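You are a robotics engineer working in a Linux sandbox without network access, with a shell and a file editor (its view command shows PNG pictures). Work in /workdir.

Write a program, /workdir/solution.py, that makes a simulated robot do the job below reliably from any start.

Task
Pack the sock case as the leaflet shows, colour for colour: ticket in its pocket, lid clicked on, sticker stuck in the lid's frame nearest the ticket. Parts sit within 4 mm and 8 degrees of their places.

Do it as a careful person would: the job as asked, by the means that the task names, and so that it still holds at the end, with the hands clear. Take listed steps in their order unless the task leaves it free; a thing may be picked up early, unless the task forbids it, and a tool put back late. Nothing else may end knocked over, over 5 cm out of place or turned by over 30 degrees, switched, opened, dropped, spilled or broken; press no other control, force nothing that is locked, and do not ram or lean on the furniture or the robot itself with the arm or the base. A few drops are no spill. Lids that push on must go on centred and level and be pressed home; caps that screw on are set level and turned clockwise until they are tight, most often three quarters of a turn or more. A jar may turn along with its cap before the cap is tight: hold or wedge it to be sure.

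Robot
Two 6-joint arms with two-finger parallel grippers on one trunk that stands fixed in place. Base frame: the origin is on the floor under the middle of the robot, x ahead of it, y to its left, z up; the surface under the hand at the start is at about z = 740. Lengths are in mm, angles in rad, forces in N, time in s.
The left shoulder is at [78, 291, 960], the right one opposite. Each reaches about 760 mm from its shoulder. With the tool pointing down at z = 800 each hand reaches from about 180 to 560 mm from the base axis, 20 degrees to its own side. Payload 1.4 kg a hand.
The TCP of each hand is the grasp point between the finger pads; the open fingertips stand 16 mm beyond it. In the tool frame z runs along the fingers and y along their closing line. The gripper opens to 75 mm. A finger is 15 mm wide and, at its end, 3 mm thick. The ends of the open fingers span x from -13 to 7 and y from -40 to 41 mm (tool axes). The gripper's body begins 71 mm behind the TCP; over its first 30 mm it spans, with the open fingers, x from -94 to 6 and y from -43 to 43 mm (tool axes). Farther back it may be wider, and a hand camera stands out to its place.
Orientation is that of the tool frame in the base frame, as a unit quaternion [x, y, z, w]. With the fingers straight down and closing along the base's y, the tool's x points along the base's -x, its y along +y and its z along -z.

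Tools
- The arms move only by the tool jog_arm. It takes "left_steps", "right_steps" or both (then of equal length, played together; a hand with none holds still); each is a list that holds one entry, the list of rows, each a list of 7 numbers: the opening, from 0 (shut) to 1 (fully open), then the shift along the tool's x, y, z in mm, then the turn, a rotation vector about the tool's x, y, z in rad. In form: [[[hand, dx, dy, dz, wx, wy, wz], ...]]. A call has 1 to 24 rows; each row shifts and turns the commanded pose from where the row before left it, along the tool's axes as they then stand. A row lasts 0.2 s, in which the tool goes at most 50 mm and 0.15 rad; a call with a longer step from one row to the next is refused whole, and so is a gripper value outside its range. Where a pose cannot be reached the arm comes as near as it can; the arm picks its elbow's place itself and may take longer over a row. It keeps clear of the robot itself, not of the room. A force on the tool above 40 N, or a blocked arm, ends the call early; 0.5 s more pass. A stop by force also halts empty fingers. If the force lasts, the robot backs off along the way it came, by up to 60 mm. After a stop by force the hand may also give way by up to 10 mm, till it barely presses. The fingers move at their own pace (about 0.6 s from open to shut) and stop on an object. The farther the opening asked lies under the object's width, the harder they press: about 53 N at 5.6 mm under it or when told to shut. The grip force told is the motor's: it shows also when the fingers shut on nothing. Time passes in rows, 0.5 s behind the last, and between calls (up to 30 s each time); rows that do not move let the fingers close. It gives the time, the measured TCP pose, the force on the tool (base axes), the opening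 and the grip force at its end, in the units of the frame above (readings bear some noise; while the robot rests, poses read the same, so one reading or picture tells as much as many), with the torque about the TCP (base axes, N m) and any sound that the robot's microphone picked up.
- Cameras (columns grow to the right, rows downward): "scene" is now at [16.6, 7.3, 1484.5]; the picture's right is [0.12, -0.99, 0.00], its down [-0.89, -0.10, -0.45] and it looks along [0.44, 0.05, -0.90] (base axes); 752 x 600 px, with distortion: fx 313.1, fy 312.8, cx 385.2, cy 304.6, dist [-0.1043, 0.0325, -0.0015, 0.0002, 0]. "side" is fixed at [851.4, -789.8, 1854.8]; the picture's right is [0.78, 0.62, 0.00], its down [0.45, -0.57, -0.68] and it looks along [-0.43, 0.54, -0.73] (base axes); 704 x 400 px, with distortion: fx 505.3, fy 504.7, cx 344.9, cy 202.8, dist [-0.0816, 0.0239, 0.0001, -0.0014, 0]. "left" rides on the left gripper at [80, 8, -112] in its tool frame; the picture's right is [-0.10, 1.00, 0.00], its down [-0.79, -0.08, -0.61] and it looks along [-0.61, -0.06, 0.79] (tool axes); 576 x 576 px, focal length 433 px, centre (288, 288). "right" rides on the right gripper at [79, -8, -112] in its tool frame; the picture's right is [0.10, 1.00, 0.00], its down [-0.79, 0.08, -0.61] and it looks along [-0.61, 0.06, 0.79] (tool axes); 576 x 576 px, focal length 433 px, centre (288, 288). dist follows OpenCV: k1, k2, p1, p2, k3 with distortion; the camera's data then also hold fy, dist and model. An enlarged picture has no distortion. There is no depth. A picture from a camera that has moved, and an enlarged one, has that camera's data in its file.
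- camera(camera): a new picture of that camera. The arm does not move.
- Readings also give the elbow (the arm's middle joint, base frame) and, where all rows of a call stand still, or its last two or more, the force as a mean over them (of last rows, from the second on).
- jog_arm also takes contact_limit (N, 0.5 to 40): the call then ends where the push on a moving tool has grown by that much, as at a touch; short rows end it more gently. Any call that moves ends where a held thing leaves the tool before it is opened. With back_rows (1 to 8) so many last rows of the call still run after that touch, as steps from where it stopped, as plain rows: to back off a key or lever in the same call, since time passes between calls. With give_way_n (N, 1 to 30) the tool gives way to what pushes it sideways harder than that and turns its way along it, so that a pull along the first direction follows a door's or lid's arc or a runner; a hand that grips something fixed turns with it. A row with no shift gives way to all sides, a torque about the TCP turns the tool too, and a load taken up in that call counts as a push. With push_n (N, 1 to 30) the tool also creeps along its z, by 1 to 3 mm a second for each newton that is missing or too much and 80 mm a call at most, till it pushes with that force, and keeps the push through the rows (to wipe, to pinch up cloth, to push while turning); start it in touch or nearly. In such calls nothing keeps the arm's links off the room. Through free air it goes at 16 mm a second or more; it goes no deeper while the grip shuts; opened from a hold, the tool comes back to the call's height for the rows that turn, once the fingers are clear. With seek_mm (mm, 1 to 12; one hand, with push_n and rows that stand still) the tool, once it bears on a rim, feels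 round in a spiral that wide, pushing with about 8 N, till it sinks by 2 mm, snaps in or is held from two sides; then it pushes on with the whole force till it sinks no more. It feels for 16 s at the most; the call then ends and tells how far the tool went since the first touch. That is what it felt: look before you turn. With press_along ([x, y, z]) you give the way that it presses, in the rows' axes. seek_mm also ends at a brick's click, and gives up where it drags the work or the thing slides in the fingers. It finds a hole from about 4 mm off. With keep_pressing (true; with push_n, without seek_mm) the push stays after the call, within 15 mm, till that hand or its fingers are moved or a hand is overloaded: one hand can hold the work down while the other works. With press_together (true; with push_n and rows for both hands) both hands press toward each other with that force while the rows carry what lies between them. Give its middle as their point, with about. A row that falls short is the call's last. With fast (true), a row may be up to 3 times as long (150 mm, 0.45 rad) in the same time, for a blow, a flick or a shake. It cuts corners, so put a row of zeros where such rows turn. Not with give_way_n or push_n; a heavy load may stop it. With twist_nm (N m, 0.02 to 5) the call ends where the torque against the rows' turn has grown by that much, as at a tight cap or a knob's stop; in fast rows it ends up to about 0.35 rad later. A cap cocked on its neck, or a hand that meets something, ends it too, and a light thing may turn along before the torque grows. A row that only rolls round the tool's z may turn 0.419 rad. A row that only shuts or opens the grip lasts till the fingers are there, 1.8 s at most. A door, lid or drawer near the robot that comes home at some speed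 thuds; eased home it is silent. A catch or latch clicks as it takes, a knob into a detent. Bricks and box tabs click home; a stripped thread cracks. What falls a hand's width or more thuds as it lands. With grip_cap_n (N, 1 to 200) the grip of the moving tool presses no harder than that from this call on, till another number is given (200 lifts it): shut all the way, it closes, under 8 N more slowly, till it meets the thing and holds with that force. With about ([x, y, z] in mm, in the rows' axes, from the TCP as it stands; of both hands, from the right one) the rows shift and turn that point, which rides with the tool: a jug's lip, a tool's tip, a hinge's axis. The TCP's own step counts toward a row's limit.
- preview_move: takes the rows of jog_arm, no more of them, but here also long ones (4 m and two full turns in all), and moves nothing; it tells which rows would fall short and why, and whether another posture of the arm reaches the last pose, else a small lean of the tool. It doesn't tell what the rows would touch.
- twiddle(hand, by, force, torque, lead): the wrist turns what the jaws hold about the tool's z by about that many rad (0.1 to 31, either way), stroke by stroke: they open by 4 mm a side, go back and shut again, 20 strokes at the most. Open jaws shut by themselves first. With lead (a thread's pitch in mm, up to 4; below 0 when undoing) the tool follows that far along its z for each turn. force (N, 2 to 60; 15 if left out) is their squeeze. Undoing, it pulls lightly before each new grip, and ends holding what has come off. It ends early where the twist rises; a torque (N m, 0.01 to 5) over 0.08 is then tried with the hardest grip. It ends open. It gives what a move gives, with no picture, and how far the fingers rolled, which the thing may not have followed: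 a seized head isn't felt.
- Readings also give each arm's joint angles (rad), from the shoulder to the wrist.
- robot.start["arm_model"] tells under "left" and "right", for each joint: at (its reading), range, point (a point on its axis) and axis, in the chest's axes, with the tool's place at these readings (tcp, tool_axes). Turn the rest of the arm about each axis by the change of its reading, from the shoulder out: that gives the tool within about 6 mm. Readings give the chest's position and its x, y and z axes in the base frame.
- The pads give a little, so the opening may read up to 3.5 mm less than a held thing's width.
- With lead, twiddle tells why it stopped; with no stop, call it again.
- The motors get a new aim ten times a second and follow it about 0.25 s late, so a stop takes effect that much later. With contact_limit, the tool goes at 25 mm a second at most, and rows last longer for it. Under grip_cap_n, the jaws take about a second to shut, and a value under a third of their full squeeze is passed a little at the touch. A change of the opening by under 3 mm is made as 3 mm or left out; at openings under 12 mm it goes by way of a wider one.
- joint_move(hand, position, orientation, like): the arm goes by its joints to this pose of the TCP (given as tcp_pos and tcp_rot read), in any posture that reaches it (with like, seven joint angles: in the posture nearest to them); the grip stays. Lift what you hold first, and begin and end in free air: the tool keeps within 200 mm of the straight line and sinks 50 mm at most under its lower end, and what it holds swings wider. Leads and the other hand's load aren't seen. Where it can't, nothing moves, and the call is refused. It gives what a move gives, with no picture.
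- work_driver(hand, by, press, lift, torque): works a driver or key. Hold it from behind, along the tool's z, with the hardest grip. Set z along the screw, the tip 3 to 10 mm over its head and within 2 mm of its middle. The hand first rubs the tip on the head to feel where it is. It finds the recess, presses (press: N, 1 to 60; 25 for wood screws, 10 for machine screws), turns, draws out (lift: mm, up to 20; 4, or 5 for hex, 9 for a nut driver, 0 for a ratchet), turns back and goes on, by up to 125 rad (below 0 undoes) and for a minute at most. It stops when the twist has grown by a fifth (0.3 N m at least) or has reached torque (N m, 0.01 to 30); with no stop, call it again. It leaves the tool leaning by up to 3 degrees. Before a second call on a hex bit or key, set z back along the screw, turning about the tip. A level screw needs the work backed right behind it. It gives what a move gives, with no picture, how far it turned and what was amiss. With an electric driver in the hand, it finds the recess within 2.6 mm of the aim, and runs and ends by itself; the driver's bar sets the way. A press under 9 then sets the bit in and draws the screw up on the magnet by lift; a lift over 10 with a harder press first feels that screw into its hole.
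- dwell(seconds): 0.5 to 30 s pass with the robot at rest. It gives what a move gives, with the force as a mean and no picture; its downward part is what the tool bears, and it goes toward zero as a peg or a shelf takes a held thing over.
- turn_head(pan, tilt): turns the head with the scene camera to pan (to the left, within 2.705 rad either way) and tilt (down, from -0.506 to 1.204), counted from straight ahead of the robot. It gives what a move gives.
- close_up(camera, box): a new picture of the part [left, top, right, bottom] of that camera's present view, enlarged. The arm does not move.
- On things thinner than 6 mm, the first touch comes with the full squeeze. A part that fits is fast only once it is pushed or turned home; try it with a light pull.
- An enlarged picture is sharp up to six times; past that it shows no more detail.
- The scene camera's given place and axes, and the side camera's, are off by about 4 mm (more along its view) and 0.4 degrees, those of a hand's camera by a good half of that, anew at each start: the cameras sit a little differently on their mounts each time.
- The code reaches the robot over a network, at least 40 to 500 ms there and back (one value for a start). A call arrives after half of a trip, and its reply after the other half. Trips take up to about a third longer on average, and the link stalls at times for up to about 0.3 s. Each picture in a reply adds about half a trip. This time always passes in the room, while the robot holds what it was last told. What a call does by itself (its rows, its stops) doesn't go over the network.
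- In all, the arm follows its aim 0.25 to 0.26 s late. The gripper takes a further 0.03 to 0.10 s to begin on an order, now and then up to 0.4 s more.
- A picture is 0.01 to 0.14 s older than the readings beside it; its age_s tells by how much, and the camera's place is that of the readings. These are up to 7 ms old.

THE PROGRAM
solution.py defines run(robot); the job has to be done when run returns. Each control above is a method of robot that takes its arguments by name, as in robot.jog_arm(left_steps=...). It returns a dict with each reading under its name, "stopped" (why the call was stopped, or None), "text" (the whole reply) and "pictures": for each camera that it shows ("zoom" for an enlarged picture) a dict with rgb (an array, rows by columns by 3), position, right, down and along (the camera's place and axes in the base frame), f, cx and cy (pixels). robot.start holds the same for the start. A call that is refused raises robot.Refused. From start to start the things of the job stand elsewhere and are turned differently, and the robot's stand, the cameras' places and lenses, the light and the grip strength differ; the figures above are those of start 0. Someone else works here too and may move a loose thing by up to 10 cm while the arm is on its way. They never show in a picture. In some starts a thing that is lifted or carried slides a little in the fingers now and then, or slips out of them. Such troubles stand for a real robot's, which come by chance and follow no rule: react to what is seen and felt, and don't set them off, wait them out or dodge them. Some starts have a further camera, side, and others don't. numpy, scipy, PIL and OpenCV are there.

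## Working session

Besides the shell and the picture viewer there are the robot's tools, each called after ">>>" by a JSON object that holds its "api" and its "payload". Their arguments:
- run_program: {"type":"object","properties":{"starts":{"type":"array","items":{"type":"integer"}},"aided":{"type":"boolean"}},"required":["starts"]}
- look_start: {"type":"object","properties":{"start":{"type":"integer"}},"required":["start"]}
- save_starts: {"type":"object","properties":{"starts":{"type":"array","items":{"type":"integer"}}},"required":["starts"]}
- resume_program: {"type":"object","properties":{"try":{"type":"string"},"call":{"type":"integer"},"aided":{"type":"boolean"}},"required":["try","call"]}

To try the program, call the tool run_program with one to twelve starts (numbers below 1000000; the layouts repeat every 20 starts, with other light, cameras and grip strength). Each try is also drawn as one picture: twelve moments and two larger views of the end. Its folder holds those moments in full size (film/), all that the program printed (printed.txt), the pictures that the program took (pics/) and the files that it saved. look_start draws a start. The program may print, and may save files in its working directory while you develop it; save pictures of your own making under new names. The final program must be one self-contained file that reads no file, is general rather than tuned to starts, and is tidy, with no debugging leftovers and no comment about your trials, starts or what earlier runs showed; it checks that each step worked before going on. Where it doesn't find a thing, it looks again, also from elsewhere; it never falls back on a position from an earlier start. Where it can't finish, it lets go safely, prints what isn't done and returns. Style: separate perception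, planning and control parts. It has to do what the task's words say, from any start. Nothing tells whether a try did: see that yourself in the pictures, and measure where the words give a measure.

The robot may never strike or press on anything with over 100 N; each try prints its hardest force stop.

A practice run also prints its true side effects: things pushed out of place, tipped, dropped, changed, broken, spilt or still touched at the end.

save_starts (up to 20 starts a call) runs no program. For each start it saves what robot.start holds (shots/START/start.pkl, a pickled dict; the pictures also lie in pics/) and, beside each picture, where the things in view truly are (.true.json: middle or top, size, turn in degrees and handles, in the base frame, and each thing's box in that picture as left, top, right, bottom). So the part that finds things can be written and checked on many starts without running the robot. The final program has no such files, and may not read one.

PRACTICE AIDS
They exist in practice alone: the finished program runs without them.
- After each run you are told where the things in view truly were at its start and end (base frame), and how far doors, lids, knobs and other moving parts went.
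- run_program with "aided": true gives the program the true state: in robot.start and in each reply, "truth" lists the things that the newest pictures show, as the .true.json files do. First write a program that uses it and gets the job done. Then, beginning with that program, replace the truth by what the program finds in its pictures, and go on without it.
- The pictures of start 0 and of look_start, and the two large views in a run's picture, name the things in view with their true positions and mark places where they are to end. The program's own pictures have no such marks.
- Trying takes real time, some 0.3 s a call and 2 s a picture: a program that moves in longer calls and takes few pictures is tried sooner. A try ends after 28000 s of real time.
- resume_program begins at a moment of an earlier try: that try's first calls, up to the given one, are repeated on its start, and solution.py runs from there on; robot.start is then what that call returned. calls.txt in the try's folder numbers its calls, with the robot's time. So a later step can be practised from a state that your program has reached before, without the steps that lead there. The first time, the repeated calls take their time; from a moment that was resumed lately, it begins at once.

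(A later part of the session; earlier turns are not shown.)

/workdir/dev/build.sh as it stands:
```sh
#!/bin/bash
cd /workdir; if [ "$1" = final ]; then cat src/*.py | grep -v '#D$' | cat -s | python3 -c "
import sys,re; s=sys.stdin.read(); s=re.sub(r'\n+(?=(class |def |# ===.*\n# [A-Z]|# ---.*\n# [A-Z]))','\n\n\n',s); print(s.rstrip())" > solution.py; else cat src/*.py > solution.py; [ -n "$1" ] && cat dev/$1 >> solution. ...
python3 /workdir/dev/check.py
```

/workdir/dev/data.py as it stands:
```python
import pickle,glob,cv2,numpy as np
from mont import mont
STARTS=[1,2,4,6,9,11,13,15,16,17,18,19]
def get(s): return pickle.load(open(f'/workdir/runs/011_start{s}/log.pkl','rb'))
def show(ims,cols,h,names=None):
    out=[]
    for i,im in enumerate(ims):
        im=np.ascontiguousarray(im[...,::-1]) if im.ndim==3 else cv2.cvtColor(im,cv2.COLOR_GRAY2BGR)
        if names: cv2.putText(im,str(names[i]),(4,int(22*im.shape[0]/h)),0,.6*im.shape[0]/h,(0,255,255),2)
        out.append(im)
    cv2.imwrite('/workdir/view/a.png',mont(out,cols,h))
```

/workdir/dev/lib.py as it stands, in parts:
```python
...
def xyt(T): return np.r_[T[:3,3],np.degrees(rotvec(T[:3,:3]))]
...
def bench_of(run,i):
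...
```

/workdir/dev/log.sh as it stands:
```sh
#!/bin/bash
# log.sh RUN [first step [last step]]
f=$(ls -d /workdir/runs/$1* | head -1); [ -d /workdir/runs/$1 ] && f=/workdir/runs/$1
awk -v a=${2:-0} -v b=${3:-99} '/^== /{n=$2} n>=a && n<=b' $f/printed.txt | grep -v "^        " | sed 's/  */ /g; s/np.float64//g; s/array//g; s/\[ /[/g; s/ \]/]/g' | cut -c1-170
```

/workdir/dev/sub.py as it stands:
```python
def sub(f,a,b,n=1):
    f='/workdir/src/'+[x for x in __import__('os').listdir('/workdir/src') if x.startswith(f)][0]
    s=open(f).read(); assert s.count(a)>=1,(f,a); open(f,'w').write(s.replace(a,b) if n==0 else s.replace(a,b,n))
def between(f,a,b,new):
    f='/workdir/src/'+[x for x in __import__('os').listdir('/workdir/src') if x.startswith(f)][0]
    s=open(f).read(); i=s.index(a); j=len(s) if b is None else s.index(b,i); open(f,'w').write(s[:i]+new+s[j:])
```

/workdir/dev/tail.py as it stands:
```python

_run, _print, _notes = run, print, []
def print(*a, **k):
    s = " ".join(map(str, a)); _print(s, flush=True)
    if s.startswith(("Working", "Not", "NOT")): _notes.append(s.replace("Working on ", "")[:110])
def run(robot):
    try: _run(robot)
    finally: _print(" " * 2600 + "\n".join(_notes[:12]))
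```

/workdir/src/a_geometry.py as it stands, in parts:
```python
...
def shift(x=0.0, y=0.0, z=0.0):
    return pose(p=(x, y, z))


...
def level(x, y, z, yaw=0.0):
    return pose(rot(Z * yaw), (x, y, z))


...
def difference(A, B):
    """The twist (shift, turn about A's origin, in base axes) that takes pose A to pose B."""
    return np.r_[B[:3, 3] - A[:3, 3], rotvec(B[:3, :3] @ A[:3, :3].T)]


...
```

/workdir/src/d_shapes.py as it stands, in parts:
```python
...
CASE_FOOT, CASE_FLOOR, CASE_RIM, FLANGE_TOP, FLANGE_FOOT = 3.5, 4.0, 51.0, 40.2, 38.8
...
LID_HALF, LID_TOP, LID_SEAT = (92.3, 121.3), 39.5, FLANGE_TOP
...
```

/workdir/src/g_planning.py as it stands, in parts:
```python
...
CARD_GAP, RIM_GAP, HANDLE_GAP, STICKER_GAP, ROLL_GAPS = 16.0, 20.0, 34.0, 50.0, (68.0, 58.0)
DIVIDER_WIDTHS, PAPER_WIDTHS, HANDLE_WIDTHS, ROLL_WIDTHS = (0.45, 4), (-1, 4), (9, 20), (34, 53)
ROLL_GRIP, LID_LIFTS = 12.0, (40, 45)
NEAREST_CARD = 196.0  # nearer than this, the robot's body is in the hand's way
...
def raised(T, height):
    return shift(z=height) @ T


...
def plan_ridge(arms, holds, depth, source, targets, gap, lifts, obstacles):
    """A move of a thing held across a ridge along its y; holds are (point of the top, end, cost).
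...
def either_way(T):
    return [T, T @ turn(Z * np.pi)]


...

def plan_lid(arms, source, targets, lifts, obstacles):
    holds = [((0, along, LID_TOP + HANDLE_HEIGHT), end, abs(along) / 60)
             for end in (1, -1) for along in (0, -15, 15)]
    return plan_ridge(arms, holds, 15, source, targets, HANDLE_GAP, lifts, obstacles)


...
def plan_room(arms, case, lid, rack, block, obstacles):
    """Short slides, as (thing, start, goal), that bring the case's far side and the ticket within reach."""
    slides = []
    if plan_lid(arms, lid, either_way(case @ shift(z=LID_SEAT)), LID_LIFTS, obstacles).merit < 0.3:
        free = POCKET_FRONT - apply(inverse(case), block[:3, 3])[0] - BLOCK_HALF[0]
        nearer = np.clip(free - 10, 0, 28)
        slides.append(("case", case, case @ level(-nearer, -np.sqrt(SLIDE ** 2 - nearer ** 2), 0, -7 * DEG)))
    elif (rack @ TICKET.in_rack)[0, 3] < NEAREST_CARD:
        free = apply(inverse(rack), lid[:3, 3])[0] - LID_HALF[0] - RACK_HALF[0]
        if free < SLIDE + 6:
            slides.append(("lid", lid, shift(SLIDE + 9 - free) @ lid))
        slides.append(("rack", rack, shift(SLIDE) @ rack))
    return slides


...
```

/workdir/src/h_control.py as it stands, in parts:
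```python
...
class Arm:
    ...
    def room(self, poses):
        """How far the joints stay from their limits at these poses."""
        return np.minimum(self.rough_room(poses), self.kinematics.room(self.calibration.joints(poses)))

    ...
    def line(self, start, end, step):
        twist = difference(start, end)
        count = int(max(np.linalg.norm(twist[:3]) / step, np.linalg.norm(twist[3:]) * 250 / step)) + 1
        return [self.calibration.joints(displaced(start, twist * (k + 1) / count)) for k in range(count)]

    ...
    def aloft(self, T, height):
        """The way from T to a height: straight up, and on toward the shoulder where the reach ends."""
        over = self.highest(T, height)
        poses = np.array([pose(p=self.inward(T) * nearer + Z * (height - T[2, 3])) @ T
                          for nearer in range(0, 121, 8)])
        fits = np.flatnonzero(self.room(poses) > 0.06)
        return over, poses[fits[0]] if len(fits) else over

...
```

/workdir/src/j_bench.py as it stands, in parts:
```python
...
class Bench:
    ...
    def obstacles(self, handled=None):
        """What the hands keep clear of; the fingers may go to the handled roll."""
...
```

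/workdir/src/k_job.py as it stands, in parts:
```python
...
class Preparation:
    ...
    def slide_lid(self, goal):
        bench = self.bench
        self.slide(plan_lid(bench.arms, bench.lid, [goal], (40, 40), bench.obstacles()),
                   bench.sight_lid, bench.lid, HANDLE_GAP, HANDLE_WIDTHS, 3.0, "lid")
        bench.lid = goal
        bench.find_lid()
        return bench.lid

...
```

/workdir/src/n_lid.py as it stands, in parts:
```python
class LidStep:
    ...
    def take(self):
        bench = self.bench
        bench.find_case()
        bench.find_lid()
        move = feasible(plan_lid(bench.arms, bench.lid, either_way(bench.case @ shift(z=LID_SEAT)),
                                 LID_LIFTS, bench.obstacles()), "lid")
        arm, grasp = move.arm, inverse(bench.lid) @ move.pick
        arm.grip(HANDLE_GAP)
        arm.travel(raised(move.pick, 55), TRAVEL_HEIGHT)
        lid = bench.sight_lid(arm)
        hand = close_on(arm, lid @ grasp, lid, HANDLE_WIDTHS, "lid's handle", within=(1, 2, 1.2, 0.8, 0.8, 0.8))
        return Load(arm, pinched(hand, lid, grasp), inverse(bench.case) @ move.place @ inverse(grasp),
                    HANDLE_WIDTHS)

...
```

```bash
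cd /workdir; cat > dev/sum.sh <<'EOF'
#!/bin/bash
# summary of a batch
for d in runs/$1_start*; do f=$d/printed.txt
echo "$(basename $d): $(grep -E 'is packed|^Not done' $f | head -1 | cut -c1-60) | $(grep -E '^  sticker [0-9]' $f | tail -1) | $(grep -E '^  lid ' $f | tail -1) | seats $(grep -c seated $f) looks $(grep -c pivot $f) centrings $(grep -c '^  cell' $f) lays $(grep -c '   lying' $f)"
done
EOF
chmod +x dev/sum.sh; dev/sum.sh 038; dev/log.sh 038_start76 19 20 | grep -vE "TC " | cut -c1-190 | head -90
```

```text
038_start62: The case is packed. |   sticker 1.0 [ 0.  -0.4  0.  -0.  -0.  -0.5] |   lid [  1.6  -0.2  40.2  -0.   -0.  179.8] | seats 6 looks 10 centrings 29 lays 2
038_start63: The case is packed. |   sticker 1.0 [-2.4 -0.1  0.   0.  -0.   0.5] |   lid [   1.6    0.1   40.2   -0.     0.  -180. ] | seats 6 looks 10 centrings 26 lays 1
038_start64: The case is packed. |   sticker 1.0 [-0.3  1.6  0.   0.   0.  -1. ] |   lid [ 1.5  0.2 40.2  0.   0.  -0.3] | seats 6 looks 10 centrings 28 lays 1
038_start69: The case is packed. |   sticker 1.0 [-0.3 -1.5  0.  -0.  -0.  -0.4] |   lid [  1.6  -0.4  40.2   0.   -0.  179.8] | seats 6 looks 10 centrings 33 lays 1
038_start76: The case is packed. |   sticker 1.0 [-0.9 -1.1  0.   0.   0.  -0.3] |   lid [  1.7  -0.1  40.2  -0.    0.  179.8] | seats 8 looks 14 centrings 28 lays 1
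038_start79: The case is packed. |   sticker 1.0 [-0.5  0.1  0.   0.   0.  -0.1] |   lid [  1.5  -0.2  40.2   0.    0.  179.8] | seats 6 looks 10 centrings 28 lays 1
038_start95: The case is packed. |   sticker 1.0 [0.4 2.  0.  0.  0.  0.3] |   lid [  1.5  -0.2  40.2  -0.   -0.  179.9] | seats 6 looks 10 centrings 27 lays 2
038_start97: The case is packed. |   sticker 1.0 [-1.9  0.3  0.   0.   0.  -0.2] |   lid [ 1.4  0.1 40.2  0.  -0.   0.3] | seats 6 looks 11 centrings 28 lays 1
== 19 the ticket in its place 1391.3
 find case [449.3 -10.4 749. 0. 0. 0.1] 0.89
 find rack [275.2 -308.8 749. 0. 0. 0.3] 0.77
 plan ticket right 1.0 pitch 5
 sight rack 0.92 208 [-2.1 0.4 0.5 -0.1 0.9 0.3]
 racked 0.93 50 [0.6 -0.6 -0.1 0.1 0.1 0.3]
 settle 0 [-0.6 0.8 1.2 0.3 0.1 -0.2]
 settle 0 [0.4 1.5 1.3 0. -0.1 0.3]
 gap 0.6 [1.6 1.1 1.4 -0.1 0. 0.7]
 held 1.0 65 [0.4 0.3 0.1 0. -0.2 -0.1] | 0.98 63 [0.4 0. 0.4 -0.7 -0.2 -0.1]
 sight case 0.76 37 [0.2 1.5 0.7 0.1 0.1 0.1]
 settle 8 [1.7 1.5 2.2 -0.3 0.8 0.]
 at [0.6 10. 25.7] [13.9 -0. -0.] [0.8 1.4 8.1]
 at [3. 6.9 26.5] [1.2 -1.1 -0.] [-0.2 -1.6 8.4]
 settle 1 [-0.3 0.2 -0.7 0.3 -0.5 0.2]
 at [2.9 8.8 24.8] [13.8 -0.5 -0.4] [-2.8 -0.3 5.5]
 at [2.7 8.5 26.5] [2. -1.2 -0.3] [-1.1 -0.7 9.3]
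 settle 5 [-0.1 -0.6 -0.2 0.2 -0.2 0.2]
 at [1.2 7.2 24.5] [13.6 -0.8 -0.1] [-5.6 -2.5 4.8]
 at [1.9 6.1 26.4] [1.8 -1.4 -0.1] [-1.9 -1.7 10.]
Working on the ticket in its place: the ticket doesn't go into its pocket
 find case [449.5 -10.4 749. 0. 0. 0.2] 0.89
 held 0.98 63 [0.5 0.2 -0. 0. -0.2 0.] | 1.0 65 [0.5 0.1 0.1 -0.2 -0.3 0.]
 sight case 0.76 32 [0.4 1.3 0.7 0.1 -0. 0.1]
 settle 4 [-0.4 1.1 0.4 -0. -0.1 0.2]
 at [0.6 6. 15.9] [13.3 -0. -0.1] [-0.4 0.6 2.8]
 at [-0.1 0.6 10.9] [0.6 -0.1 -0.1] [-0.1 0. 1.8]
 at [-0.4 1.3 3.3] [0.3 0. 0.] [1. 0.3 8.5]
 find case [449.5 -10.4 749. 0. 0. 0.2] 0.87
 seated 0.93 [0.4 0.7 2.2 -0.4 0.1 -0.1] 2.7 [52]
== 20 the lid clicked on 1549.8
 find case [449.5 -10.4 749. 0. 0. 0.2] 0.85
 find lid [454.4 -319.5 749. 0. 0. -0.4] 1.0
 plan lid right 1.0 pitch 20
 sight lid 0.73 147 [-2. 2.9 -0.6 -0.5 0.8 0.2]
 settle 1 [-0.4 -0.2 0.3 0.1 -0.2 -0.]
 settle 0 [-0. -0.2 0.1 0.1 -0. 0.]
 gap 15.7 [0.3 1.1 0.3 -0.2 -0. 0.2]
Working on the lid clicked on: the right arm can't reach there
 find case [449.4 -10.3 749. 0. 0. 0.2] 0.87
 held 0.98 171 [-0.4 -3.4 -2.9 -1.1 0.2 -0.2] | 0.97 169 [-0.3 -3.4 -2.9 -1.2 0.2 -0.2]
 sight case 0.7 38 [0.2 1.2 0.1 0.4 -0.1 0.2]
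 settle 3 [0.1 -0.2 -0.1 -0.1 0.1 -0.2]
 settle 1 [0.7 -0.7 0.5 -0.3 -0.2 0.1]
 in [-0.3 -1.1 12.7 -2.3 2.9 -0.2] [-7.5 -5.7 -1.9]
 down [0.6 -1.8 3.5 -0.1 -0.2 -0.3] [7.8 4.2 2.3]
 press 6.0 [1.6 -0.9 5.8] [1.6 0.4 1. -0.3 0.1 0.3]
 press 9.0 [-1. -1.4 9.6] [2.3 1. 1.8 -0.4 0.2 0.3]
 press 12.0 [0. -0.6 14.1] [2.3 1.2 2.8 -0.5 0.2 0.4]
 press 15.0 [0.6 0.6 19.3] [2.8 1.5 3.7 -0.6 0.3 0.5]
 ! heard: snap
 press 18.0 [3.6 0.1 24.8] [4.7 3.1 5.9 -1. 0.6 0.6]
 snap True [1.3 -2.2 1.3 -0.1 -0.2 -0.4] [-5. -2.6 -3.4]
 find case [449.4 -10.3 749. 0. 0. 0.2] 0.66
 find case [449.4 -10.3 749. 0. 0. 0.2] 0.67
 find case [449.4 -10.3 749. 0. 0. 0.2] 0.67
 find case [449.4 -10.3 749. 0. 0. 0.2] 0.66
 find lid [451.1 -10.4 789.2 -0. 0. 179.9] 0.99
 lid [1.7 -0.1 40.2 -0. 0. 179.8]
```

```bash
cd /workdir; sed -n 1,200p dev/lib.py | grep -n "def " ; grep -n "def bench_of" -A28 dev/lib.py; cat src/a_geometry.py | sed -n 1,101p
```

```text
5:def overlay(view,shape,T,k=1,im=None):
12:def xyt(T): return np.r_[T[:3,3],np.degrees(rotvec(T[:3,:3]))]
14:def sview(k,name,sc=None):
16:def planim(v,T,x0,x1,y0,y1,z,res=.25,gamma=.7,grid=10):
27:    def __init__(s,start): s.start=start
28:def arms_of(k):
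33:def load(pattern):
36:def bench_of(run,i):
36:def bench_of(run,i):
37-    folder='/workdir/runs/'+run
38-    b=Bench(FakeRobot(pickle.load(open(folder+'/start.pkl','rb'))))
39-    arms,state,b.scene.correction,slots,_=pickle.load(open(folder+'/state%02d.pkl'%i,'rb'))
40-    for arm,(a,c,t) in zip(b.arms,arms):
41-        arm.__dict__.update(a); arm.calibration.__dict__.update(c); arm.trail.__dict__.update(t)
42-    b.__dict__.update(state); b.racked=[c for c in b.racked if c.slot in slots]
43-    return b
"""Packs the sock case as its leaflet shows: dividers, rolls, ticket, lid and sticker.

Lengths are in mm and poses are 4 x 4 matrices in the base frame. The file has four parts:
geometry, perception, planning and control; the steps of the job come last.
"""
import itertools

import cv2
import numpy as np
from scipy import ndimage
from scipy.optimize import least_squares
from scipy.signal import fftconvolve
from scipy.spatial.transform import Rotation

# =============================================================================================
# Geometry
# =============================================================================================

X, Y, Z = np.eye(3)
DEG = np.pi / 180


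def rot(vector):
    return Rotation.from_rotvec(np.asarray(vector, float)).as_matrix()


def rotvec(R):
    return Rotation.from_matrix(R).as_rotvec()


def unit(v):
    return v / np.linalg.norm(v)


def skew(v):
    return np.array([[0, -v[2], v[1]], [v[2], 0, -v[0]], [-v[1], v[0], 0]])


def pose(R=None, p=None):
    T = np.eye(4)
    if R is not None:
        T[:3, :3] = R
    if p is not None:
        T[:3, 3] = p
    return T


def shift(x=0.0, y=0.0, z=0.0):
    return pose(p=(x, y, z))


def turn(vector):
    return pose(rot(vector))


def level(x, y, z, yaw=0.0):
    return pose(rot(Z * yaw), (x, y, z))


def inverse(T):
    return pose(T[:3, :3].T, -T[:3, :3].T @ T[:3, 3])


def apply(T, points):
    return np.asarray(points, float) @ T[:3, :3].T + T[:3, 3]


def heading(T):
    return np.arctan2(T[1, 0], T[0, 0])


def difference(A, B):
    """The twist (shift, turn about A's origin, in base axes) that takes pose A to pose B."""
    return np.r_[B[:3, 3] - A[:3, 3], rotvec(B[:3, :3] @ A[:3, :3].T)]


def displaced(T, twist):
    return pose(rot(twist[3:]) @ T[:3, :3], T[:3, 3] + twist[:3])


def carry(offset):
    """Matrix that restates a twist about a point as a twist about that point plus offset."""
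    M = np.eye(6)
    M[:3, 3:] = -skew(offset)
    return M


def orthonormal(R):
    u, _, v = np.linalg.svd(R)
    return u @ v


def lattice(xs, ys, zs):
    return np.array(list(itertools.product(xs, ys, zs)), float)


def tool(yaw=0.0, pitch=0.0, roll=0.0):
    """Fingers down, pointing away from the camera's side by pitch; yaw 0 has the camera at -x."""
    return turn(Z * yaw) @ pose(np.diag([-1.0, 1.0, -1.0])) @ turn(-Y * pitch) @ turn(X * roll)
```

```bash
cd /workdir; cat > dev/t42.py <<'EOF'
from lib import *
np.set_printoptions(suppress=True,precision=2,linewidth=150)
for run in ('038_start76','038_start79','038_start63','038_start62','036_start73','038_start95'):
    b=bench_of(run,20)
    move=plan_lid(b.arms,b.lid,either_way(b.case@shift(z=LID_SEAT)),LID_LIFTS,b.obstacles())
    arm=move.arm; T=raised(move.place,32+CASE_RIM-LID_SEAT); h=T[2,3]+8
    (os_,s),(oe,e)=(arm.aloft(P,max(h,P[2,3])) for P in (move.pick,T))
    path=np.array(arm.line(s,e,14))
    print(run,arm.side,move.merit,xyt(move.pick)[:3],xyt(T)[:3],'twist',difference(s,e),'room',arm.kinematics.room(path).min())
    print('  ',path[0],path[-1])
EOF
cd dev; python3 t42.py
```

```text
038_start76 right 1.0 [ 454.4  -313.71  810.02] [449.5  -16.24 893.02] twist [ -4.89 297.47   0.     0.    -0.    -3.13] room -1.0697773645723903
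   [0.03 0.54 1.43 1.19 0.37 1.62] [ 0.61  0.81  0.99  1.14 -0.25 -0.99]
038_start79 right 1.0 [ 464.01 -317.39  809.96] [457.17 -16.6  892.96] twist [ -6.84 300.79   0.    -0.    -0.    -3.14] room -1.0592312640181207
   [-0.03  0.48  1.5   1.08  0.24  1.61] [ 0.64  0.8   0.98  1.12 -0.21 -0.9 ]
038_start63 right 1.0 [ 461.04 -316.2   810.02] [453.27 -17.41 893.02] twist [ -7.77 298.78   0.     0.     0.    -3.14] room -1.0617158363648502
   [-0.01  0.55  1.41  1.2   0.31  1.66] [ 0.58  0.81  0.99  1.15 -0.32 -0.93]
038_start62 right 1.0 [ 468.31 -419.29  809.44] [ 458.25 -114.1   892.44] twist [-10.06 305.19   0.    -0.    -0.    -3.14] room -1.0763390402046453
   [-0.36  0.66  1.26  1.22  0.05  1.31] [ 0.48  0.74  1.13  1.25 -0.11 -1.05]
036_start73 right 0.5152099480809745 [ 569.71 -230.23  808.98] [530.6   51.26 891.98] twist [-23.26 283.66   0.    -0.    -0.    -0.15] room 0.18533299043147844
   [-0.    0.93  0.82  1.35 -0.74 -1.58] [ 0.54  0.97  0.79  0.86 -0.56 -0.76]
038_start95 right 1.0 [ 440.16 -420.24  809.44] [ 405.08 -113.61  892.44] twist [-35.08 306.62   0.     0.     0.    -3.14] room -1.0591471660009941
   [-0.36  0.57  1.4   1.16  0.07  1.26] [ 0.55  0.56  1.41  1.14 -0.08 -1.02]
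```

```bash
cd /workdir; cat > dev/t42.py <<'EOF'
from lib import *
np.set_printoptions(suppress=True,precision=2,linewidth=150)
for run in ('038_start76','038_start64','038_start62','036_start73','036_start71','038_start95','038_start97'):
    b=bench_of(run,20)
    for tg in either_way(b.case@shift(z=LID_SEAT)):
        move=plan_lid(b.arms,b.lid,[tg],LID_LIFTS,b.obstacles())
        arm=move.arm; T=raised(move.place,32+CASE_RIM-LID_SEAT); h=T[2,3]+8
        (os_,s),(oe,e)=(arm.aloft(P,max(h,P[2,3])) for P in (move.pick,T))
        path=np.array(arm.line(s,e,14))
        print(run,arm.side,round(move.merit,2),round(move.score,2),'turn',difference(s,e)[5].round(2),'room',arm.kinematics.room(path).min().round(2),path[0],path[-1])
EOF
cd dev; python3 t42.py
```

```text
038_start76 right 1.0 0.96 turn 0.01 room 0.35 [-0.06  0.54  1.43  1.19 -0.31 -1.68] [ 0.61  0.81  0.99  1.14 -0.25 -0.99]
038_start76 right 1.0 0.97 turn -3.13 room -1.07 [0.03 0.54 1.43 1.19 0.37 1.62] [ 0.61  0.81  0.99  1.14 -0.25 -0.99]
038_start64 right 0.92 0.89 turn -0.0 room 0.36 [ 0.02  0.52  1.46  1.14 -0.42 -1.61] [ 0.66  0.88  0.87  1.1  -0.33 -0.92]
038_start64 right 0.92 0.87 turn 3.14 room 0.32 [0.18 0.56 1.4  1.21 0.43 1.65] [ 0.66  0.88  0.87  1.1  -0.33 -0.92]
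038_start62 right 0.95 1.01 turn 0.0 room 0.29 [-0.22  0.6   1.35  1.22 -0.12 -1.75] [ 0.48  0.74  1.13  1.25 -0.11 -1.05]
038_start62 right 1.0 1.16 turn -3.14 room -1.08 [-0.36  0.66  1.26  1.22  0.05  1.31] [ 0.48  0.74  1.13  1.25 -0.11 -1.05]
036_start73 right 0.52 0.06 turn -0.15 room 0.19 [-0.    0.93  0.82  1.35 -0.74 -1.58] [ 0.54  0.97  0.79  0.86 -0.56 -0.76]
036_start73 right -2.11 -13.34 turn 2.99 room 0.13 [0.09 0.92 0.79 1.41 0.04 1.59] [ 0.69  0.9   0.83  1.32 -0.11 -0.74]
036_start71 right 1.0 0.93 turn -0.01 room 0.49 [ 0.14  0.41  1.63  1.02 -0.43 -1.39] [ 0.8   0.8   1.    0.98 -0.3  -0.69]
036_start71 right 0.6 0.41 turn 3.13 room 0.23 [0.28 0.48 1.52 1.19 0.34 1.83] [ 0.82  0.9   0.82  1.13 -0.23 -0.69]
038_start95 right 0.95 0.99 turn 0.0 room 0.31 [-0.17  0.5   1.52  1.14 -0.   -1.75] [ 0.58  0.61  1.34  1.21 -0.01 -0.99]
038_start95 right 1.0 1.16 turn -3.14 room -1.06 [-0.36  0.57  1.4   1.16  0.07  1.26] [ 0.55  0.56  1.41  1.14 -0.08 -1.02]
038_start97 right 1.0 1.05 turn -0.01 room 0.36 [ 0.08  0.45  1.55  1.11 -0.3  -1.5 ] [ 0.75  0.82  0.97  1.17 -0.23 -0.8 ]
038_start97 right 1.0 1.03 turn 3.13 room 0.36 [0.09 0.46 1.54 1.14 0.21 1.59] [ 0.75  0.82  0.97  1.17 -0.23 -0.8 ]
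```

```bash
cd /workdir; cat > /tmp/e.py <<'EOF'
import sys; sys.path.insert(0,'/workdir/dev')
from sub import *
sub('g_','''def plan_lid(arms, source, targets, lifts, obstacles):
''','''def lid_seat(case, lid):
    """The lid's place on the case, the way round that it lies."""
    return case @ level(0, 0, LID_SEAT, np.pi * (case[:3, 0] @ lid[:3, 0] < 0))


def plan_lid(arms, source, target, obstacles):
''')
sub('g_','return plan_ridge(arms, holds, 15, source, targets, HANDLE_GAP, lifts, obstacles)','return plan_ridge(arms, holds, 15, source, [target], HANDLE_GAP, (40, 45), obstacles)')
sub('g_','plan_lid(arms, lid, either_way(case @ shift(z=LID_SEAT)), LID_LIFTS, obstacles)','plan_lid(arms, lid, lid_seat(case, lid), obstacles)')
sub('g_','ROLL_GRIP, LID_LIFTS = 12.0, (40, 45)','ROLL_GRIP = 12.0')
sub('k_','plan_lid(bench.arms, bench.lid, [goal], (40, 40), bench.obstacles())','plan_lid(bench.arms, bench.lid, goal, bench.obstacles())')
sub('n_','''plan_lid(bench.arms, bench.lid, either_way(bench.case @ shift(z=LID_SEAT)),
                                 LID_LIFTS, bench.obstacles()), "lid")''','''plan_lid(bench.arms, bench.lid, lid_seat(bench.case, bench.lid), bench.obstacles()), "lid")''')
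EOF
python3 /tmp/e.py; dev/build.sh; python3 dev/check.py 1
```

```text
unused []
```

>>> {"api": "run_program", "payload": {"starts": [60,65,66,67,68,70,98,81]}}

```text
start 60: the program ran to its end; ended at 1845 s after 880 calls; force stops 0; side effects: none; picture: runs/039_start60/film.png
truly, at the start (base frame, mm): long divider middle [346.0, -310.0, 774.0], turned -90.0 degrees; long divider middle [321.0, -310.0, 774.0], turned -90.0 degrees; short divider middle [296.0, -310.0, 774.0], turned -90.0 degrees; short divider middle [271.0, -310.0, 774.0], turned -90.0 degrees; short divider middle [246.0, -310.0, 774.0], turned -90.0 degrees; pink ticket middle [221.0, -310.0, 786.0], turned -90.0 degrees; teal rolled face cloth middle [297.0, 288.0, 782.0], turned -4.0 degrees; white rolled face cloth middle [447.0, 164.0, 782.0], turned -164.0 degrees; white rolled face cloth middle [499.0, 368.0, 782.0], turned 179.0 degrees; teal rolled face cloth middle [321.0, 367.0, 782.0], turned -179.0 degrees; red sock roll middle [415.0, 246.0, 782.0], turned 98.0 degrees; yellow sock roll middle [540.0, 285.0, 782.0], turned 10.0 degrees; red sock roll middle [415.0, 410.0, 782.0], turned -168.0 degrees; yellow sock roll middle [415.0, 328.0, 782.0], turned -121.0 degrees; black sock roll middle [258.0, 81.0, 782.0], turned 27.0 degrees; black sock roll middle [302.0, 176.0, 782.0], turned -7.0 degrees
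truly, at the end (base frame, mm): long divider middle [479.0, -10.0, 774.0], turned 88.0 degrees; long divider middle [422.0, -8.0, 774.0], turned 88.0 degrees; short divider middle [453.0, 49.0, 774.0], turned -2.0 degrees; short divider middle [450.0, -8.0, 774.0], turned -2.0 degrees; short divider middle [448.0, -67.0, 774.0], turned -1.0 degrees; pink ticket middle [343.0, -5.0, 786.0], turned -92.0 degrees; teal rolled face cloth middle [506.0, -96.0, 786.0], turned -3.0 degrees; white rolled face cloth middle [510.0, 20.0, 786.0], turned 153.0 degrees; white rolled face cloth middle [507.0, -39.0, 786.0], turned 104.0 degrees; teal rolled face cloth middle [513.0, 77.0, 786.0], turned 137.0 degrees; red sock roll middle [451.0, -35.0, 786.0], turned 55.0 degrees; yellow sock roll middle [447.0, -94.0, 786.0], turned -50.0 degrees; red sock roll middle [454.0, 79.0, 786.0], turned 148.0 degrees; yellow sock roll middle [452.0, 20.0, 786.0], turned -166.0 degrees; black sock roll middle [396.0, 81.0, 786.0], turned 43.0 degrees; black sock roll middle [393.0, 24.0, 786.0], turned -22.0 degrees
                                                                                                                                                                                                                                                                                                                                                                                                                                                                                                                                                                                                                                                                                                                                                                                                                                                                                                                                                                                                                                                                                                                                                                                                                                                                                                                                  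                                                                                                                                                                                                                                                                                                                                                                                                                                                                                                                                                                                                                                                                                                                                                                                                                                                                                                                                                                                                                                                                                                                                a teal roll in its cell: the fingers don't get round the teal roll
the ticket in its place: the ticket doesn't go into its pocket

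start 65: the program ran to its end; ended at 1766 s after 892 calls; force stops 0; side effects: none; picture: runs/039_start65/film.png
truly, at the start (base frame, mm): long divider middle [346.0, -310.0, 774.0], turned -90.0 degrees; long divider middle [321.0, -310.0, 774.0], turned -90.0 degrees; short divider middle [296.0, -310.0, 774.0], turned -90.0 degrees; short divider middle [271.0, -310.0, 774.0], turned -90.0 degrees; short divider middle [246.0, -310.0, 774.0], turned -90.0 degrees; pink ticket middle [221.0, -310.0, 786.0], turned -90.0 degrees; teal rolled face cloth middle [237.0, 185.0, 782.0], turned -81.0 degrees; white rolled face cloth middle [554.0, 203.0, 782.0], turned 9.0 degrees; white rolled face cloth middle [437.0, 420.0, 782.0], turned -8.0 degrees; teal rolled face cloth middle [320.0, 328.0, 782.0], turned 51.0 degrees; red sock roll middle [417.0, 324.0, 782.0], turned 2.0 degrees; yellow sock roll middle [510.0, 328.0, 782.0], turned 145.0 degrees; red sock roll middle [241.0, 278.0, 782.0], turned -73.0 degrees; yellow sock roll middle [534.0, 416.0, 782.0], turned -119.0 degrees; black sock roll middle [371.0, 242.0, 782.0], turned -22.0 degrees; black sock roll middle [273.0, 104.0, 782.0], turned -23.0 degrees
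truly, at the end (base frame, mm): long divider middle [486.0, -9.0, 774.0], turned 90.0 degrees; long divider middle [429.0, -9.0, 774.0], turned 90.0 degrees; short divider middle [458.0, 49.0, 774.0], turned 0.0 degrees; short divider middle [458.0, -9.0, 774.0], turned 0.0 degrees; short divider middle [458.0, -67.0, 774.0], turned 0.0 degrees; pink ticket middle [352.0, -11.0, 786.0], turned -90.0 degrees; teal rolled face cloth middle [515.0, -95.0, 786.0], turned -30.0 degrees; white rolled face cloth middle [515.0, -36.0, 786.0], turned -50.0 degrees; white rolled face cloth middle [517.0, 20.0, 786.0], turned -82.0 degrees; teal rolled face cloth middle [516.0, 77.0, 786.0], turned 21.0 degrees; red sock roll middle [455.0, 77.0, 786.0], turned -24.0 degrees; yellow sock roll middle [457.0, -95.0, 786.0], turned 86.0 degrees; red sock roll middle [455.0, -38.0, 786.0], turned -43.0 degrees; yellow sock roll middle [457.0, 19.0, 786.0], turned -179.0 degrees; black sock roll middle [401.0, 21.0, 786.0], turned -54.0 degrees; black sock roll middle [400.0, 78.0, 786.0], turned -11.0 degrees
                                                                                                                                                                                                                                                                                                                                                                                                                                                                                                                                                                                                                                                                                                                                                                                                                                                                                                                                                                                                                                                                                                                                                                                                                                                                                                                                    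                                                                                                                                                                                                                                                                                                                                                                                                                                                                                                                                                                                                                                                                                                                                                                                                                                                                                                                                                                                                                                                the lid clicked on: the lid rests on the case's rim
the lid clicked on: the lid rests on the case's rim
the lid clicked on: the lid rests on the case's rim
the lid clicked on: the lid rests on the case's rim

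start 66: the program ran to its end; ended at 1741 s after 780 calls; force stops 0; side effects: none; picture: runs/039_start66/film.png
truly, at the start (base frame, mm): long divider middle [346.0, -360.0, 774.0], turned -90.0 degrees; long divider middle [321.0, -360.0, 774.0], turned -90.0 degrees; short divider middle [296.0, -360.0, 774.0], turned -90.0 degrees; short divider middle [271.0, -360.0, 774.0], turned -90.0 degrees; short divider middle [246.0, -360.0, 774.0], turned -90.0 degrees; pink ticket middle [221.0, -360.0, 786.0], turned -90.0 degrees; teal rolled face cloth middle [320.0, 196.0, 782.0], turned -90.0 degrees; white rolled face cloth middle [425.0, 269.0, 782.0], turned -106.0 degrees; white rolled face cloth middle [510.0, 360.0, 782.0], turned 4.0 degrees; teal rolled face cloth middle [241.0, 220.0, 782.0], turned 16.0 degrees; red sock roll middle [243.0, 139.0, 782.0], turned 165.0 degrees; yellow sock roll middle [319.0, 267.0, 782.0], turned 131.0 degrees; red sock roll middle [415.0, 360.0, 782.0], turned -168.0 degrees; yellow sock roll middle [243.0, 295.0, 782.0], turned -171.0 degrees; black sock roll middle [543.0, 111.0, 782.0], turned 157.0 degrees; black sock roll middle [271.0, 29.0, 782.0], turned -46.0 degrees
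truly, at the end (base frame, mm): long divider middle [486.0, -60.0, 774.0], turned 90.0 degrees; long divider middle [428.0, -61.0, 774.0], turned 90.0 degrees; short divider middle [457.0, -2.0, 774.0], turned 0.0 degrees; short divider middle [457.0, -60.0, 774.0], turned 0.0 degrees; short divider middle [456.0, -119.0, 774.0], turned 0.0 degrees; pink ticket middle [351.0, -61.0, 786.0], turned -90.0 degrees; teal rolled face cloth middle [517.0, 27.0, 786.0], turned -121.0 degrees; white rolled face cloth middle [514.0, -31.0, 786.0], turned -167.0 degrees; white rolled face cloth middle [516.0, -88.0, 786.0], turned -71.0 degrees; teal rolled face cloth middle [515.0, -146.0, 786.0], turned -46.0 degrees; red sock roll middle [455.0, -86.0, 786.0], turned -166.0 degrees; yellow sock roll middle [457.0, -30.0, 786.0], turned 87.0 degrees; red sock roll middle [459.0, 29.0, 786.0], turned 144.0 degrees; yellow sock roll middle [457.0, -148.0, 786.0], turned 129.0 degrees; black sock roll middle [400.0, -29.0, 786.0], turned 126.0 degrees; black sock roll middle [398.0, 29.0, 786.0], turned -36.0 degrees

start 67: the program ran to its end; ended at 1824 s after 842 calls; force stops 0; side effects: none; picture: runs/039_start67/film.png
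truly, at the start (base frame, mm): long divider middle [346.0, -310.0, 774.0], turned -90.0 degrees; long divider middle [321.0, -310.0, 774.0], turned -90.0 degrees; short divider middle [296.0, -310.0, 774.0], turned -90.0 degrees; short divider middle [271.0, -310.0, 774.0], turned -90.0 degrees; short divider middle [246.0, -310.0, 774.0], turned -90.0 degrees; pink ticket middle [221.0, -310.0, 786.0], turned -90.0 degrees; teal rolled face cloth middle [320.0, 246.0, 782.0], turned -90.0 degrees; white rolled face cloth middle [435.0, 299.0, 782.0], turned 81.0 degrees; white rolled face cloth middle [531.0, 407.0, 782.0], turned 97.0 degrees; teal rolled face cloth middle [320.0, 328.0, 782.0], turned 51.0 degrees; red sock roll middle [387.0, 233.0, 782.0], turned 97.0 degrees; yellow sock roll middle [510.0, 328.0, 782.0], turned 145.0 degrees; red sock roll middle [394.0, 406.0, 782.0], turned -93.0 degrees; yellow sock roll middle [297.0, 410.0, 782.0], turned 78.0 degrees; black sock roll middle [537.0, 167.0, 782.0], turned -46.0 degrees; black sock roll middle [246.0, 204.0, 782.0], turned -163.0 degrees
truly, at the end (base frame, mm): long divider middle [485.0, -8.0, 774.0], turned 90.0 degrees; long divider middle [428.0, -8.0, 774.0], turned 90.0 degrees; short divider middle [457.0, 49.0, 774.0], turned 0.0 degrees; short divider middle [457.0, -9.0, 774.0], turned 0.0 degrees; short divider middle [456.0, -66.0, 774.0], turned 1.0 degrees; pink ticket middle [351.0, -11.0, 786.0], turned -90.0 degrees; teal rolled face cloth middle [514.0, -95.0, 786.0], turned -103.0 degrees; white rolled face cloth middle [516.0, 20.0, 786.0], turned 20.0 degrees; white rolled face cloth middle [515.0, -38.0, 786.0], turned 22.0 degrees; teal rolled face cloth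 middle [514.0, 77.0, 786.0], turned 21.0 degrees; red sock roll middle [457.0, -36.0, 786.0], turned 54.0 degrees; yellow sock roll middle [455.0, -95.0, 786.0], turned 86.0 degrees; red sock roll middle [457.0, 78.0, 786.0], turned -138.0 degrees; yellow sock roll middle [456.0, 20.0, 786.0], turned -87.0 degrees; black sock roll middle [398.0, 19.0, 786.0], turned 14.0 degrees; black sock roll middle [399.0, 78.0, 786.0], turned -163.0 degrees
                                                                                                                                                                                                                                                                                                                                                                                                                                                                                                                                                                                                                                                                                                                                                                                                                                                                                                                                                                                                                                                                                                                                                                                                                                                                                                                                                                                                                                                                                                                                                                                                                                                                                                                                                                                                                                                                                                                                                                                                                             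                                                                                                                                                                                                                                                                                                                                                                                                                     a teal roll in its cell: the left hand's camera doesn't show the teal roll where it should be
the lid clicked on: the lid rests on the case's rim

start 68: the program ran to its end; ended at 2610 s after 1312 calls; force stops 0; side effects: none; picture: runs/039_start68/film.png
truly, at the start (base frame, mm): long divider middle [346.0, -410.0, 774.0], turned -90.0 degrees; long divider middle [321.0, -410.0, 774.0], turned -90.0 degrees; short divider middle [296.0, -410.0, 774.0], turned -90.0 degrees; short divider middle [271.0, -410.0, 774.0], turned -90.0 degrees; short divider middle [246.0, -410.0, 774.0], turned -90.0 degrees; pink ticket middle [221.0, -410.0, 786.0], turned -90.0 degrees; teal rolled face cloth middle [558.0, 59.0, 782.0], turned -65.0 degrees; white rolled face cloth middle [486.0, 58.0, 782.0], turned 97.0 degrees; white rolled face cloth middle [518.0, 321.0, 782.0], turned 57.0 degrees; teal rolled face cloth middle [274.0, 190.0, 782.0], turned -71.0 degrees; red sock roll middle [415.0, 146.0, 782.0], turned 98.0 degrees; yellow sock roll middle [555.0, 230.0, 782.0], turned -20.0 degrees; red sock roll middle [414.0, 327.0, 782.0], turned 27.0 degrees; yellow sock roll middle [479.0, 219.0, 782.0], turned -77.0 degrees; black sock roll middle [275.0, -16.0, 782.0], turned 62.0 degrees; black sock roll middle [301.0, 102.0,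 782.0], turned -73.0 degrees
truly, at the end (base frame, mm): long divider middle [495.0, -129.0, 774.0], turned 91.0 degrees; long divider middle [437.0, -131.0, 774.0], turned 91.0 degrees; short divider middle [466.0, -72.0, 774.0], turned 1.0 degrees; short divider middle [467.0, -129.0, 774.0], turned 1.0 degrees; short divider middle [466.0, -188.0, 774.0], turned 1.0 degrees; pink ticket middle [361.0, -132.0, 786.0], turned -90.0 degrees; teal rolled face cloth middle [524.0, -42.0, 786.0], turned -65.0 degrees; white rolled face cloth middle [524.0, -158.0, 786.0], turned 23.0 degrees; white rolled face cloth middle [524.0, -99.0, 786.0], turned -6.0 degrees; teal rolled face cloth middle [526.0, -216.0, 786.0], turned -88.0 degrees; red sock roll middle [466.0, -157.0, 786.0], turned 68.0 degrees; yellow sock roll middle [467.0, -216.0, 786.0], turned -72.0 degrees; red sock roll middle [463.0, -42.0, 786.0], turned -3.0 degrees; yellow sock roll middle [466.0, -99.0, 786.0], turned -121.0 degrees; black sock roll middle [406.0, -45.0, 786.0], turned 39.0 degrees; black sock roll middle [405.0, -100.0, 786.0], turned -71.0 degrees
                                                                                                                                                                                                                                                                                                                                                                                                                                                                                                                                                                                                                                                                                                                                                                                                                                                                                                                                                                                                                                                                                                                                                                                                                                                                                     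                                                                                                                                                                                                                                                                                                                                                                                                                                                                                                                                                                                                                                                                                                                                                                                                                                  the long divider in its place: the long divider doesn't go down
the long divider in its place: the long divider doesn't go down
the long divider in its place: the long divider doesn't go down
the long divider in its place: the long divider doesn't go down
the short divider in its place: the fingers don't get round the short divider
the ticket in its place: the fingers don't get round the ticket
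the ticket in its place: the ticket doesn't go into its pocket

start 70: the program ran to its end; ended at 1639 s after 804 calls; force stops 0; side effects: none; picture: runs/039_start70/film.png
truly, at the start (base frame, mm): long divider middle [346.0, -260.0, 774.0], turned -90.0 degrees; long divider middle [321.0, -260.0, 774.0], turned -90.0 degrees; short divider middle [296.0, -260.0, 774.0], turned -90.0 degrees; short divider middle [271.0, -260.0, 774.0], turned -90.0 degrees; short divider middle [246.0, -260.0, 774.0], turned -90.0 degrees; pink ticket middle [221.0, -260.0, 786.0], turned -90.0 degrees; teal rolled face cloth middle [282.0, 295.0, 782.0], turned 103.0 degrees; white rolled face cloth middle [510.0, 296.0, 782.0], turned -43.0 degrees; white rolled face cloth middle [529.0, 457.0, 782.0], turned 58.0 degrees; teal rolled face cloth middle [273.0, 377.0, 782.0], turned -158.0 degrees; red sock roll middle [415.0, 296.0, 782.0], turned 98.0 degrees; yellow sock roll middle [527.0, 380.0, 782.0], turned 166.0 degrees; red sock roll middle [433.0, 449.0, 782.0], turned 90.0 degrees; yellow sock roll middle [415.0, 378.0, 782.0], turned -121.0 degrees; black sock roll middle [539.0, 216.0, 782.0], turned 177.0 degrees; black sock roll middle [388.0, 222.0, 782.0], turned 98.0 degrees
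truly, at the end (base frame, mm): long divider middle [468.0, 38.0, 774.0], turned -91.0 degrees; long divider middle [410.0, 39.0, 774.0], turned -91.0 degrees; short divider middle [440.0, 97.0, 774.0], turned 179.0 degrees; short divider middle [440.0, 39.0, 774.0], turned 179.0 degrees; short divider middle [438.0, -19.0, 774.0], turned 180.0 degrees; pink ticket middle [332.0, 38.0, 786.0], turned -91.0 degrees; teal rolled face cloth middle [498.0, 124.0, 786.0], turned 87.0 degrees; white rolled face cloth middle [499.0, 64.0, 786.0], turned -102.0 degrees; white rolled face cloth middle [497.0, 8.0, 786.0], turned -15.0 degrees; teal rolled face cloth middle [494.0, -49.0, 786.0], turned 173.0 degrees; red sock roll middle [440.0, 126.0, 786.0], turned 68.0 degrees; yellow sock roll middle [438.0, -48.0, 786.0], turned 92.0 degrees; red sock roll middle [439.0, 8.0, 786.0], turned 15.0 degrees; yellow sock roll middle [440.0, 66.0, 786.0], turned 89.0 degrees; black sock roll middle [381.0, 70.0, 786.0], turned 146.0 degrees; black sock roll middle [382.0, 126.0, 786.0], turned 84.0 degrees
                                                                                                                                                                                                                                                                                                                                                                                                                                                                                                                                                                                                                                                                                                                                                                                                                                                                                                                                                                                                                                                                                                                                                                                                                                                                                                                                  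                                                                                                                                                                                                                                                                                                                                                                                                                                                                                                                                                                                                                                                                                                                                                                                                                                                                                                                                                                                                                                                                                                                                                                  the long divider in its place: the right hand's camera doesn't show the case where it should be

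start 98: the program crashed; ended at 1845 s after 842 calls; force stops 0; side effects: none; picture: runs/039_start98/film.png
truly, at the start (base frame, mm): long divider middle [446.0, -210.0, 774.0], turned -90.0 degrees; long divider middle [421.0, -210.0, 774.0], turned -90.0 degrees; short divider middle [396.0, -210.0, 774.0], turned -90.0 degrees; short divider middle [371.0, -210.0, 774.0], turned -90.0 degrees; short divider middle [346.0, -210.0, 774.0], turned -90.0 degrees; pink ticket middle [321.0, -210.0, 786.0], turned -90.0 degrees; teal rolled face cloth middle [417.0, 370.0, 782.0], turned -120.0 degrees; white rolled face cloth middle [632.0, 427.0, 782.0], turned -122.0 degrees; white rolled face cloth middle [727.0, 522.0, 764.0], turned 83.0 degrees; teal rolled face cloth middle [348.0, 234.0, 782.0], turned 3.0 degrees; red sock roll middle [515.0, 346.0, 782.0], turned 98.0 degrees; yellow sock roll middle [576.0, 528.0, 782.0], turned 168.0 degrees; red sock roll middle [496.0, 463.0, 782.0], turned -69.0 degrees; yellow sock roll middle [349.0, 451.0, 782.0], turned -84.0 degrees; black sock roll middle [610.0, 264.0, 782.0], turned -74.0 degrees; black sock roll middle [430.0, 262.0, 782.0], turned -23.0 degrees
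truly, at the end (base frame, mm): long divider middle [557.0, 54.0, 774.0], turned -98.0 degrees; long divider middle [499.0, 62.0, 774.0], turned -98.0 degrees; short divider middle [537.0, 116.0, 774.0], turned -8.0 degrees; short divider middle [529.0, 58.0, 774.0], turned 172.0 degrees; short divider middle [521.0, 0.0, 774.0], turned 172.0 degrees; pink ticket middle [318.0, -209.0, 786.0], turned -91.0 degrees; teal rolled face cloth middle [596.0, 139.0, 786.0], turned -149.0 degrees; white rolled face cloth middle [588.0, 80.0, 786.0], turned -121.0 degrees; white rolled face cloth middle [754.0, 535.0, 764.0], turned 48.0 degrees; teal rolled face cloth middle [572.0, -35.0, 786.0], turned -12.0 degrees; red sock roll middle [524.0, 30.0, 786.0], turned 25.0 degrees; yellow sock roll middle [516.0, -26.0, 786.0], turned 79.0 degrees; red sock roll middle [540.0, 146.0, 786.0], turned -97.0 degrees; yellow sock roll middle [533.0, 87.0, 786.0], turned -83.0 degrees; black sock roll middle [474.0, 95.0, 786.0], turned -43.0 degrees; black sock roll middle [480.0, 154.0, 786.0], turned -38.0 degrees
                                                                                                                                                                                                                                                                                                                                                                                                                                                                                                                  a white roll stood up: the fingers missed the lying white roll
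a white roll stood up: no hand can move the lying white roll
a white roll stood up: no hand can move the lying white roll
a white roll stood up: no hand can move the lying white roll
a white roll stood up: no hand can move the lying white roll
a white roll stood up: no hand can move the lying white roll
a white roll stood up: no hand can move the lying white roll
a white roll stood up: no hand can move the lying white roll
a white roll stood up: no hand can move the lying white roll
a white roll stood up: no hand can move the lying white roll
a white roll stood up: no hand can move the lying white roll
a white roll stood up: no hand can move the lying white roll
Traceback (most recent call last):
  File "solution.py", line 2679, in run
    try: _run(robot)
         ~~~~^^^^^^^
  File "solution.py", line 2658, in run
    if not perform(bench, step, 4 if isinstance(step, RollsStep) else 10):
           ~~~~~~~^^^^^^^^^^^^^^^^^^^^^^^^^^^^^^^^^^^^^^^^^^^^^^^^^^^^^^^
  File "solution.py", line 2631, in perform
    load = step.take()
  File "solution.py", line 2215, in take
    if cell.ready() or perform(bench, RightingStep(bench, cell.colour)):
                       ~~~~~~~^^^^^^^^^^^^^^^^^^^^^^^^^^^^^^^^^^^^^^^^^
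  File "solution.py", line 2631, in perform
    load = step.take()
  File "solution.py", line 2350, in take
    feasible(move, self.what)
    ~~~~~~~~^^^^^^^^^^^^^^^^^
  File "solution.py", line 1828, in feasible
    print("  plan", what, move.arm.side, round(move.merit, 2), "pitch", round(np.arccos(-move.pick[2, 2]) / DEG))  #D
                                                                        ~~~~~^^^^^^^^^^^^^^^^^^^^^^^^^^^^^^^^^^^
ValueError: cannot convert float NaN to integer

start 81: the program ran to its end; ended at 1740 s after 868 calls; force stops 0; side effects: none; picture: runs/039_start81/film.png
truly, at the start (base frame, mm): long divider middle [446.0, -210.0, 774.0], turned -90.0 degrees; long divider middle [421.0, -210.0, 774.0], turned -90.0 degrees; short divider middle [396.0, -210.0, 774.0], turned -90.0 degrees; short divider middle [371.0, -210.0, 774.0], turned -90.0 degrees; short divider middle [346.0, -210.0, 774.0], turned -90.0 degrees; pink ticket middle [321.0, -210.0, 786.0], turned -90.0 degrees; teal rolled face cloth middle [402.0, 335.0, 782.0], turned -88.0 degrees; white rolled face cloth middle [623.0, 337.0, 782.0], turned -26.0 degrees; white rolled face cloth middle [610.0, 510.0, 782.0], turned 4.0 degrees; teal rolled face cloth middle [371.0, 425.0, 782.0], turned -115.0 degrees; red sock roll middle [341.0, 313.0, 782.0], turned -3.0 degrees; yellow sock roll middle [575.0, 430.0, 782.0], turned -89.0 degrees; red sock roll middle [493.0, 519.0, 782.0], turned -7.0 degrees; yellow sock roll middle [505.0, 369.0, 782.0], turned 73.0 degrees; black sock roll middle [610.0, 264.0, 782.0], turned -74.0 degrees; black sock roll middle [397.0, 236.0, 782.0], turned -100.0 degrees
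truly, at the end (base frame, mm): long divider middle [563.0, 62.0, 774.0], turned -97.0 degrees; long divider middle [504.0, 68.0, 774.0], turned -97.0 degrees; short divider middle [540.0, 123.0, 774.0], turned -6.0 degrees; short divider middle [534.0, 65.0, 774.0], turned 174.0 degrees; short divider middle [527.0, 7.0, 774.0], turned 174.0 degrees; pink ticket middle [426.0, 77.0, 786.0], turned -97.0 degrees; teal rolled face cloth middle [599.0, 145.0, 786.0], turned -98.0 degrees; white rolled face cloth middle [587.0, 31.0, 786.0], turned -56.0 degrees; white rolled face cloth middle [593.0, 88.0, 786.0], turned 5.0 degrees; teal rolled face cloth middle [580.0, -24.0, 786.0], turned 156.0 degrees; red sock roll middle [542.0, 152.0, 786.0], turned -18.0 degrees; yellow sock roll middle [536.0, 93.0, 786.0], turned -72.0 degrees; red sock roll middle [528.0, 36.0, 786.0], turned -5.0 degrees; yellow sock roll middle [523.0, -20.0, 786.0], turned -17.0 degrees; black sock roll middle [478.0, 101.0, 786.0], turned -28.0 degrees; black sock roll middle [485.0, 158.0, 786.0], turned -102.0 degrees
                                                                                                                                                                                                                                                                                                                                                                                                                                                                                                                                                                                                                                                                                                                                                                                                                                                                                                                                                                                                                                                                                                                                                                                                                                                                                                                              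                                                                                                                                                                                                                                                                                                                                                                                                                                                                                                                                                                                                                                                                                                                                                                                                                                                                                                                   the short divider in its place: the right arm was stopped: stopped in row 5 (right hand): the held thing left 
a teal roll in its cell: the left hand's camera doesn't show the teal roll where it should be
the sticker stuck in its frame: the sticker isn't seen in the hand
the sticker stuck in its frame: the sticker isn't seen in the hand
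```

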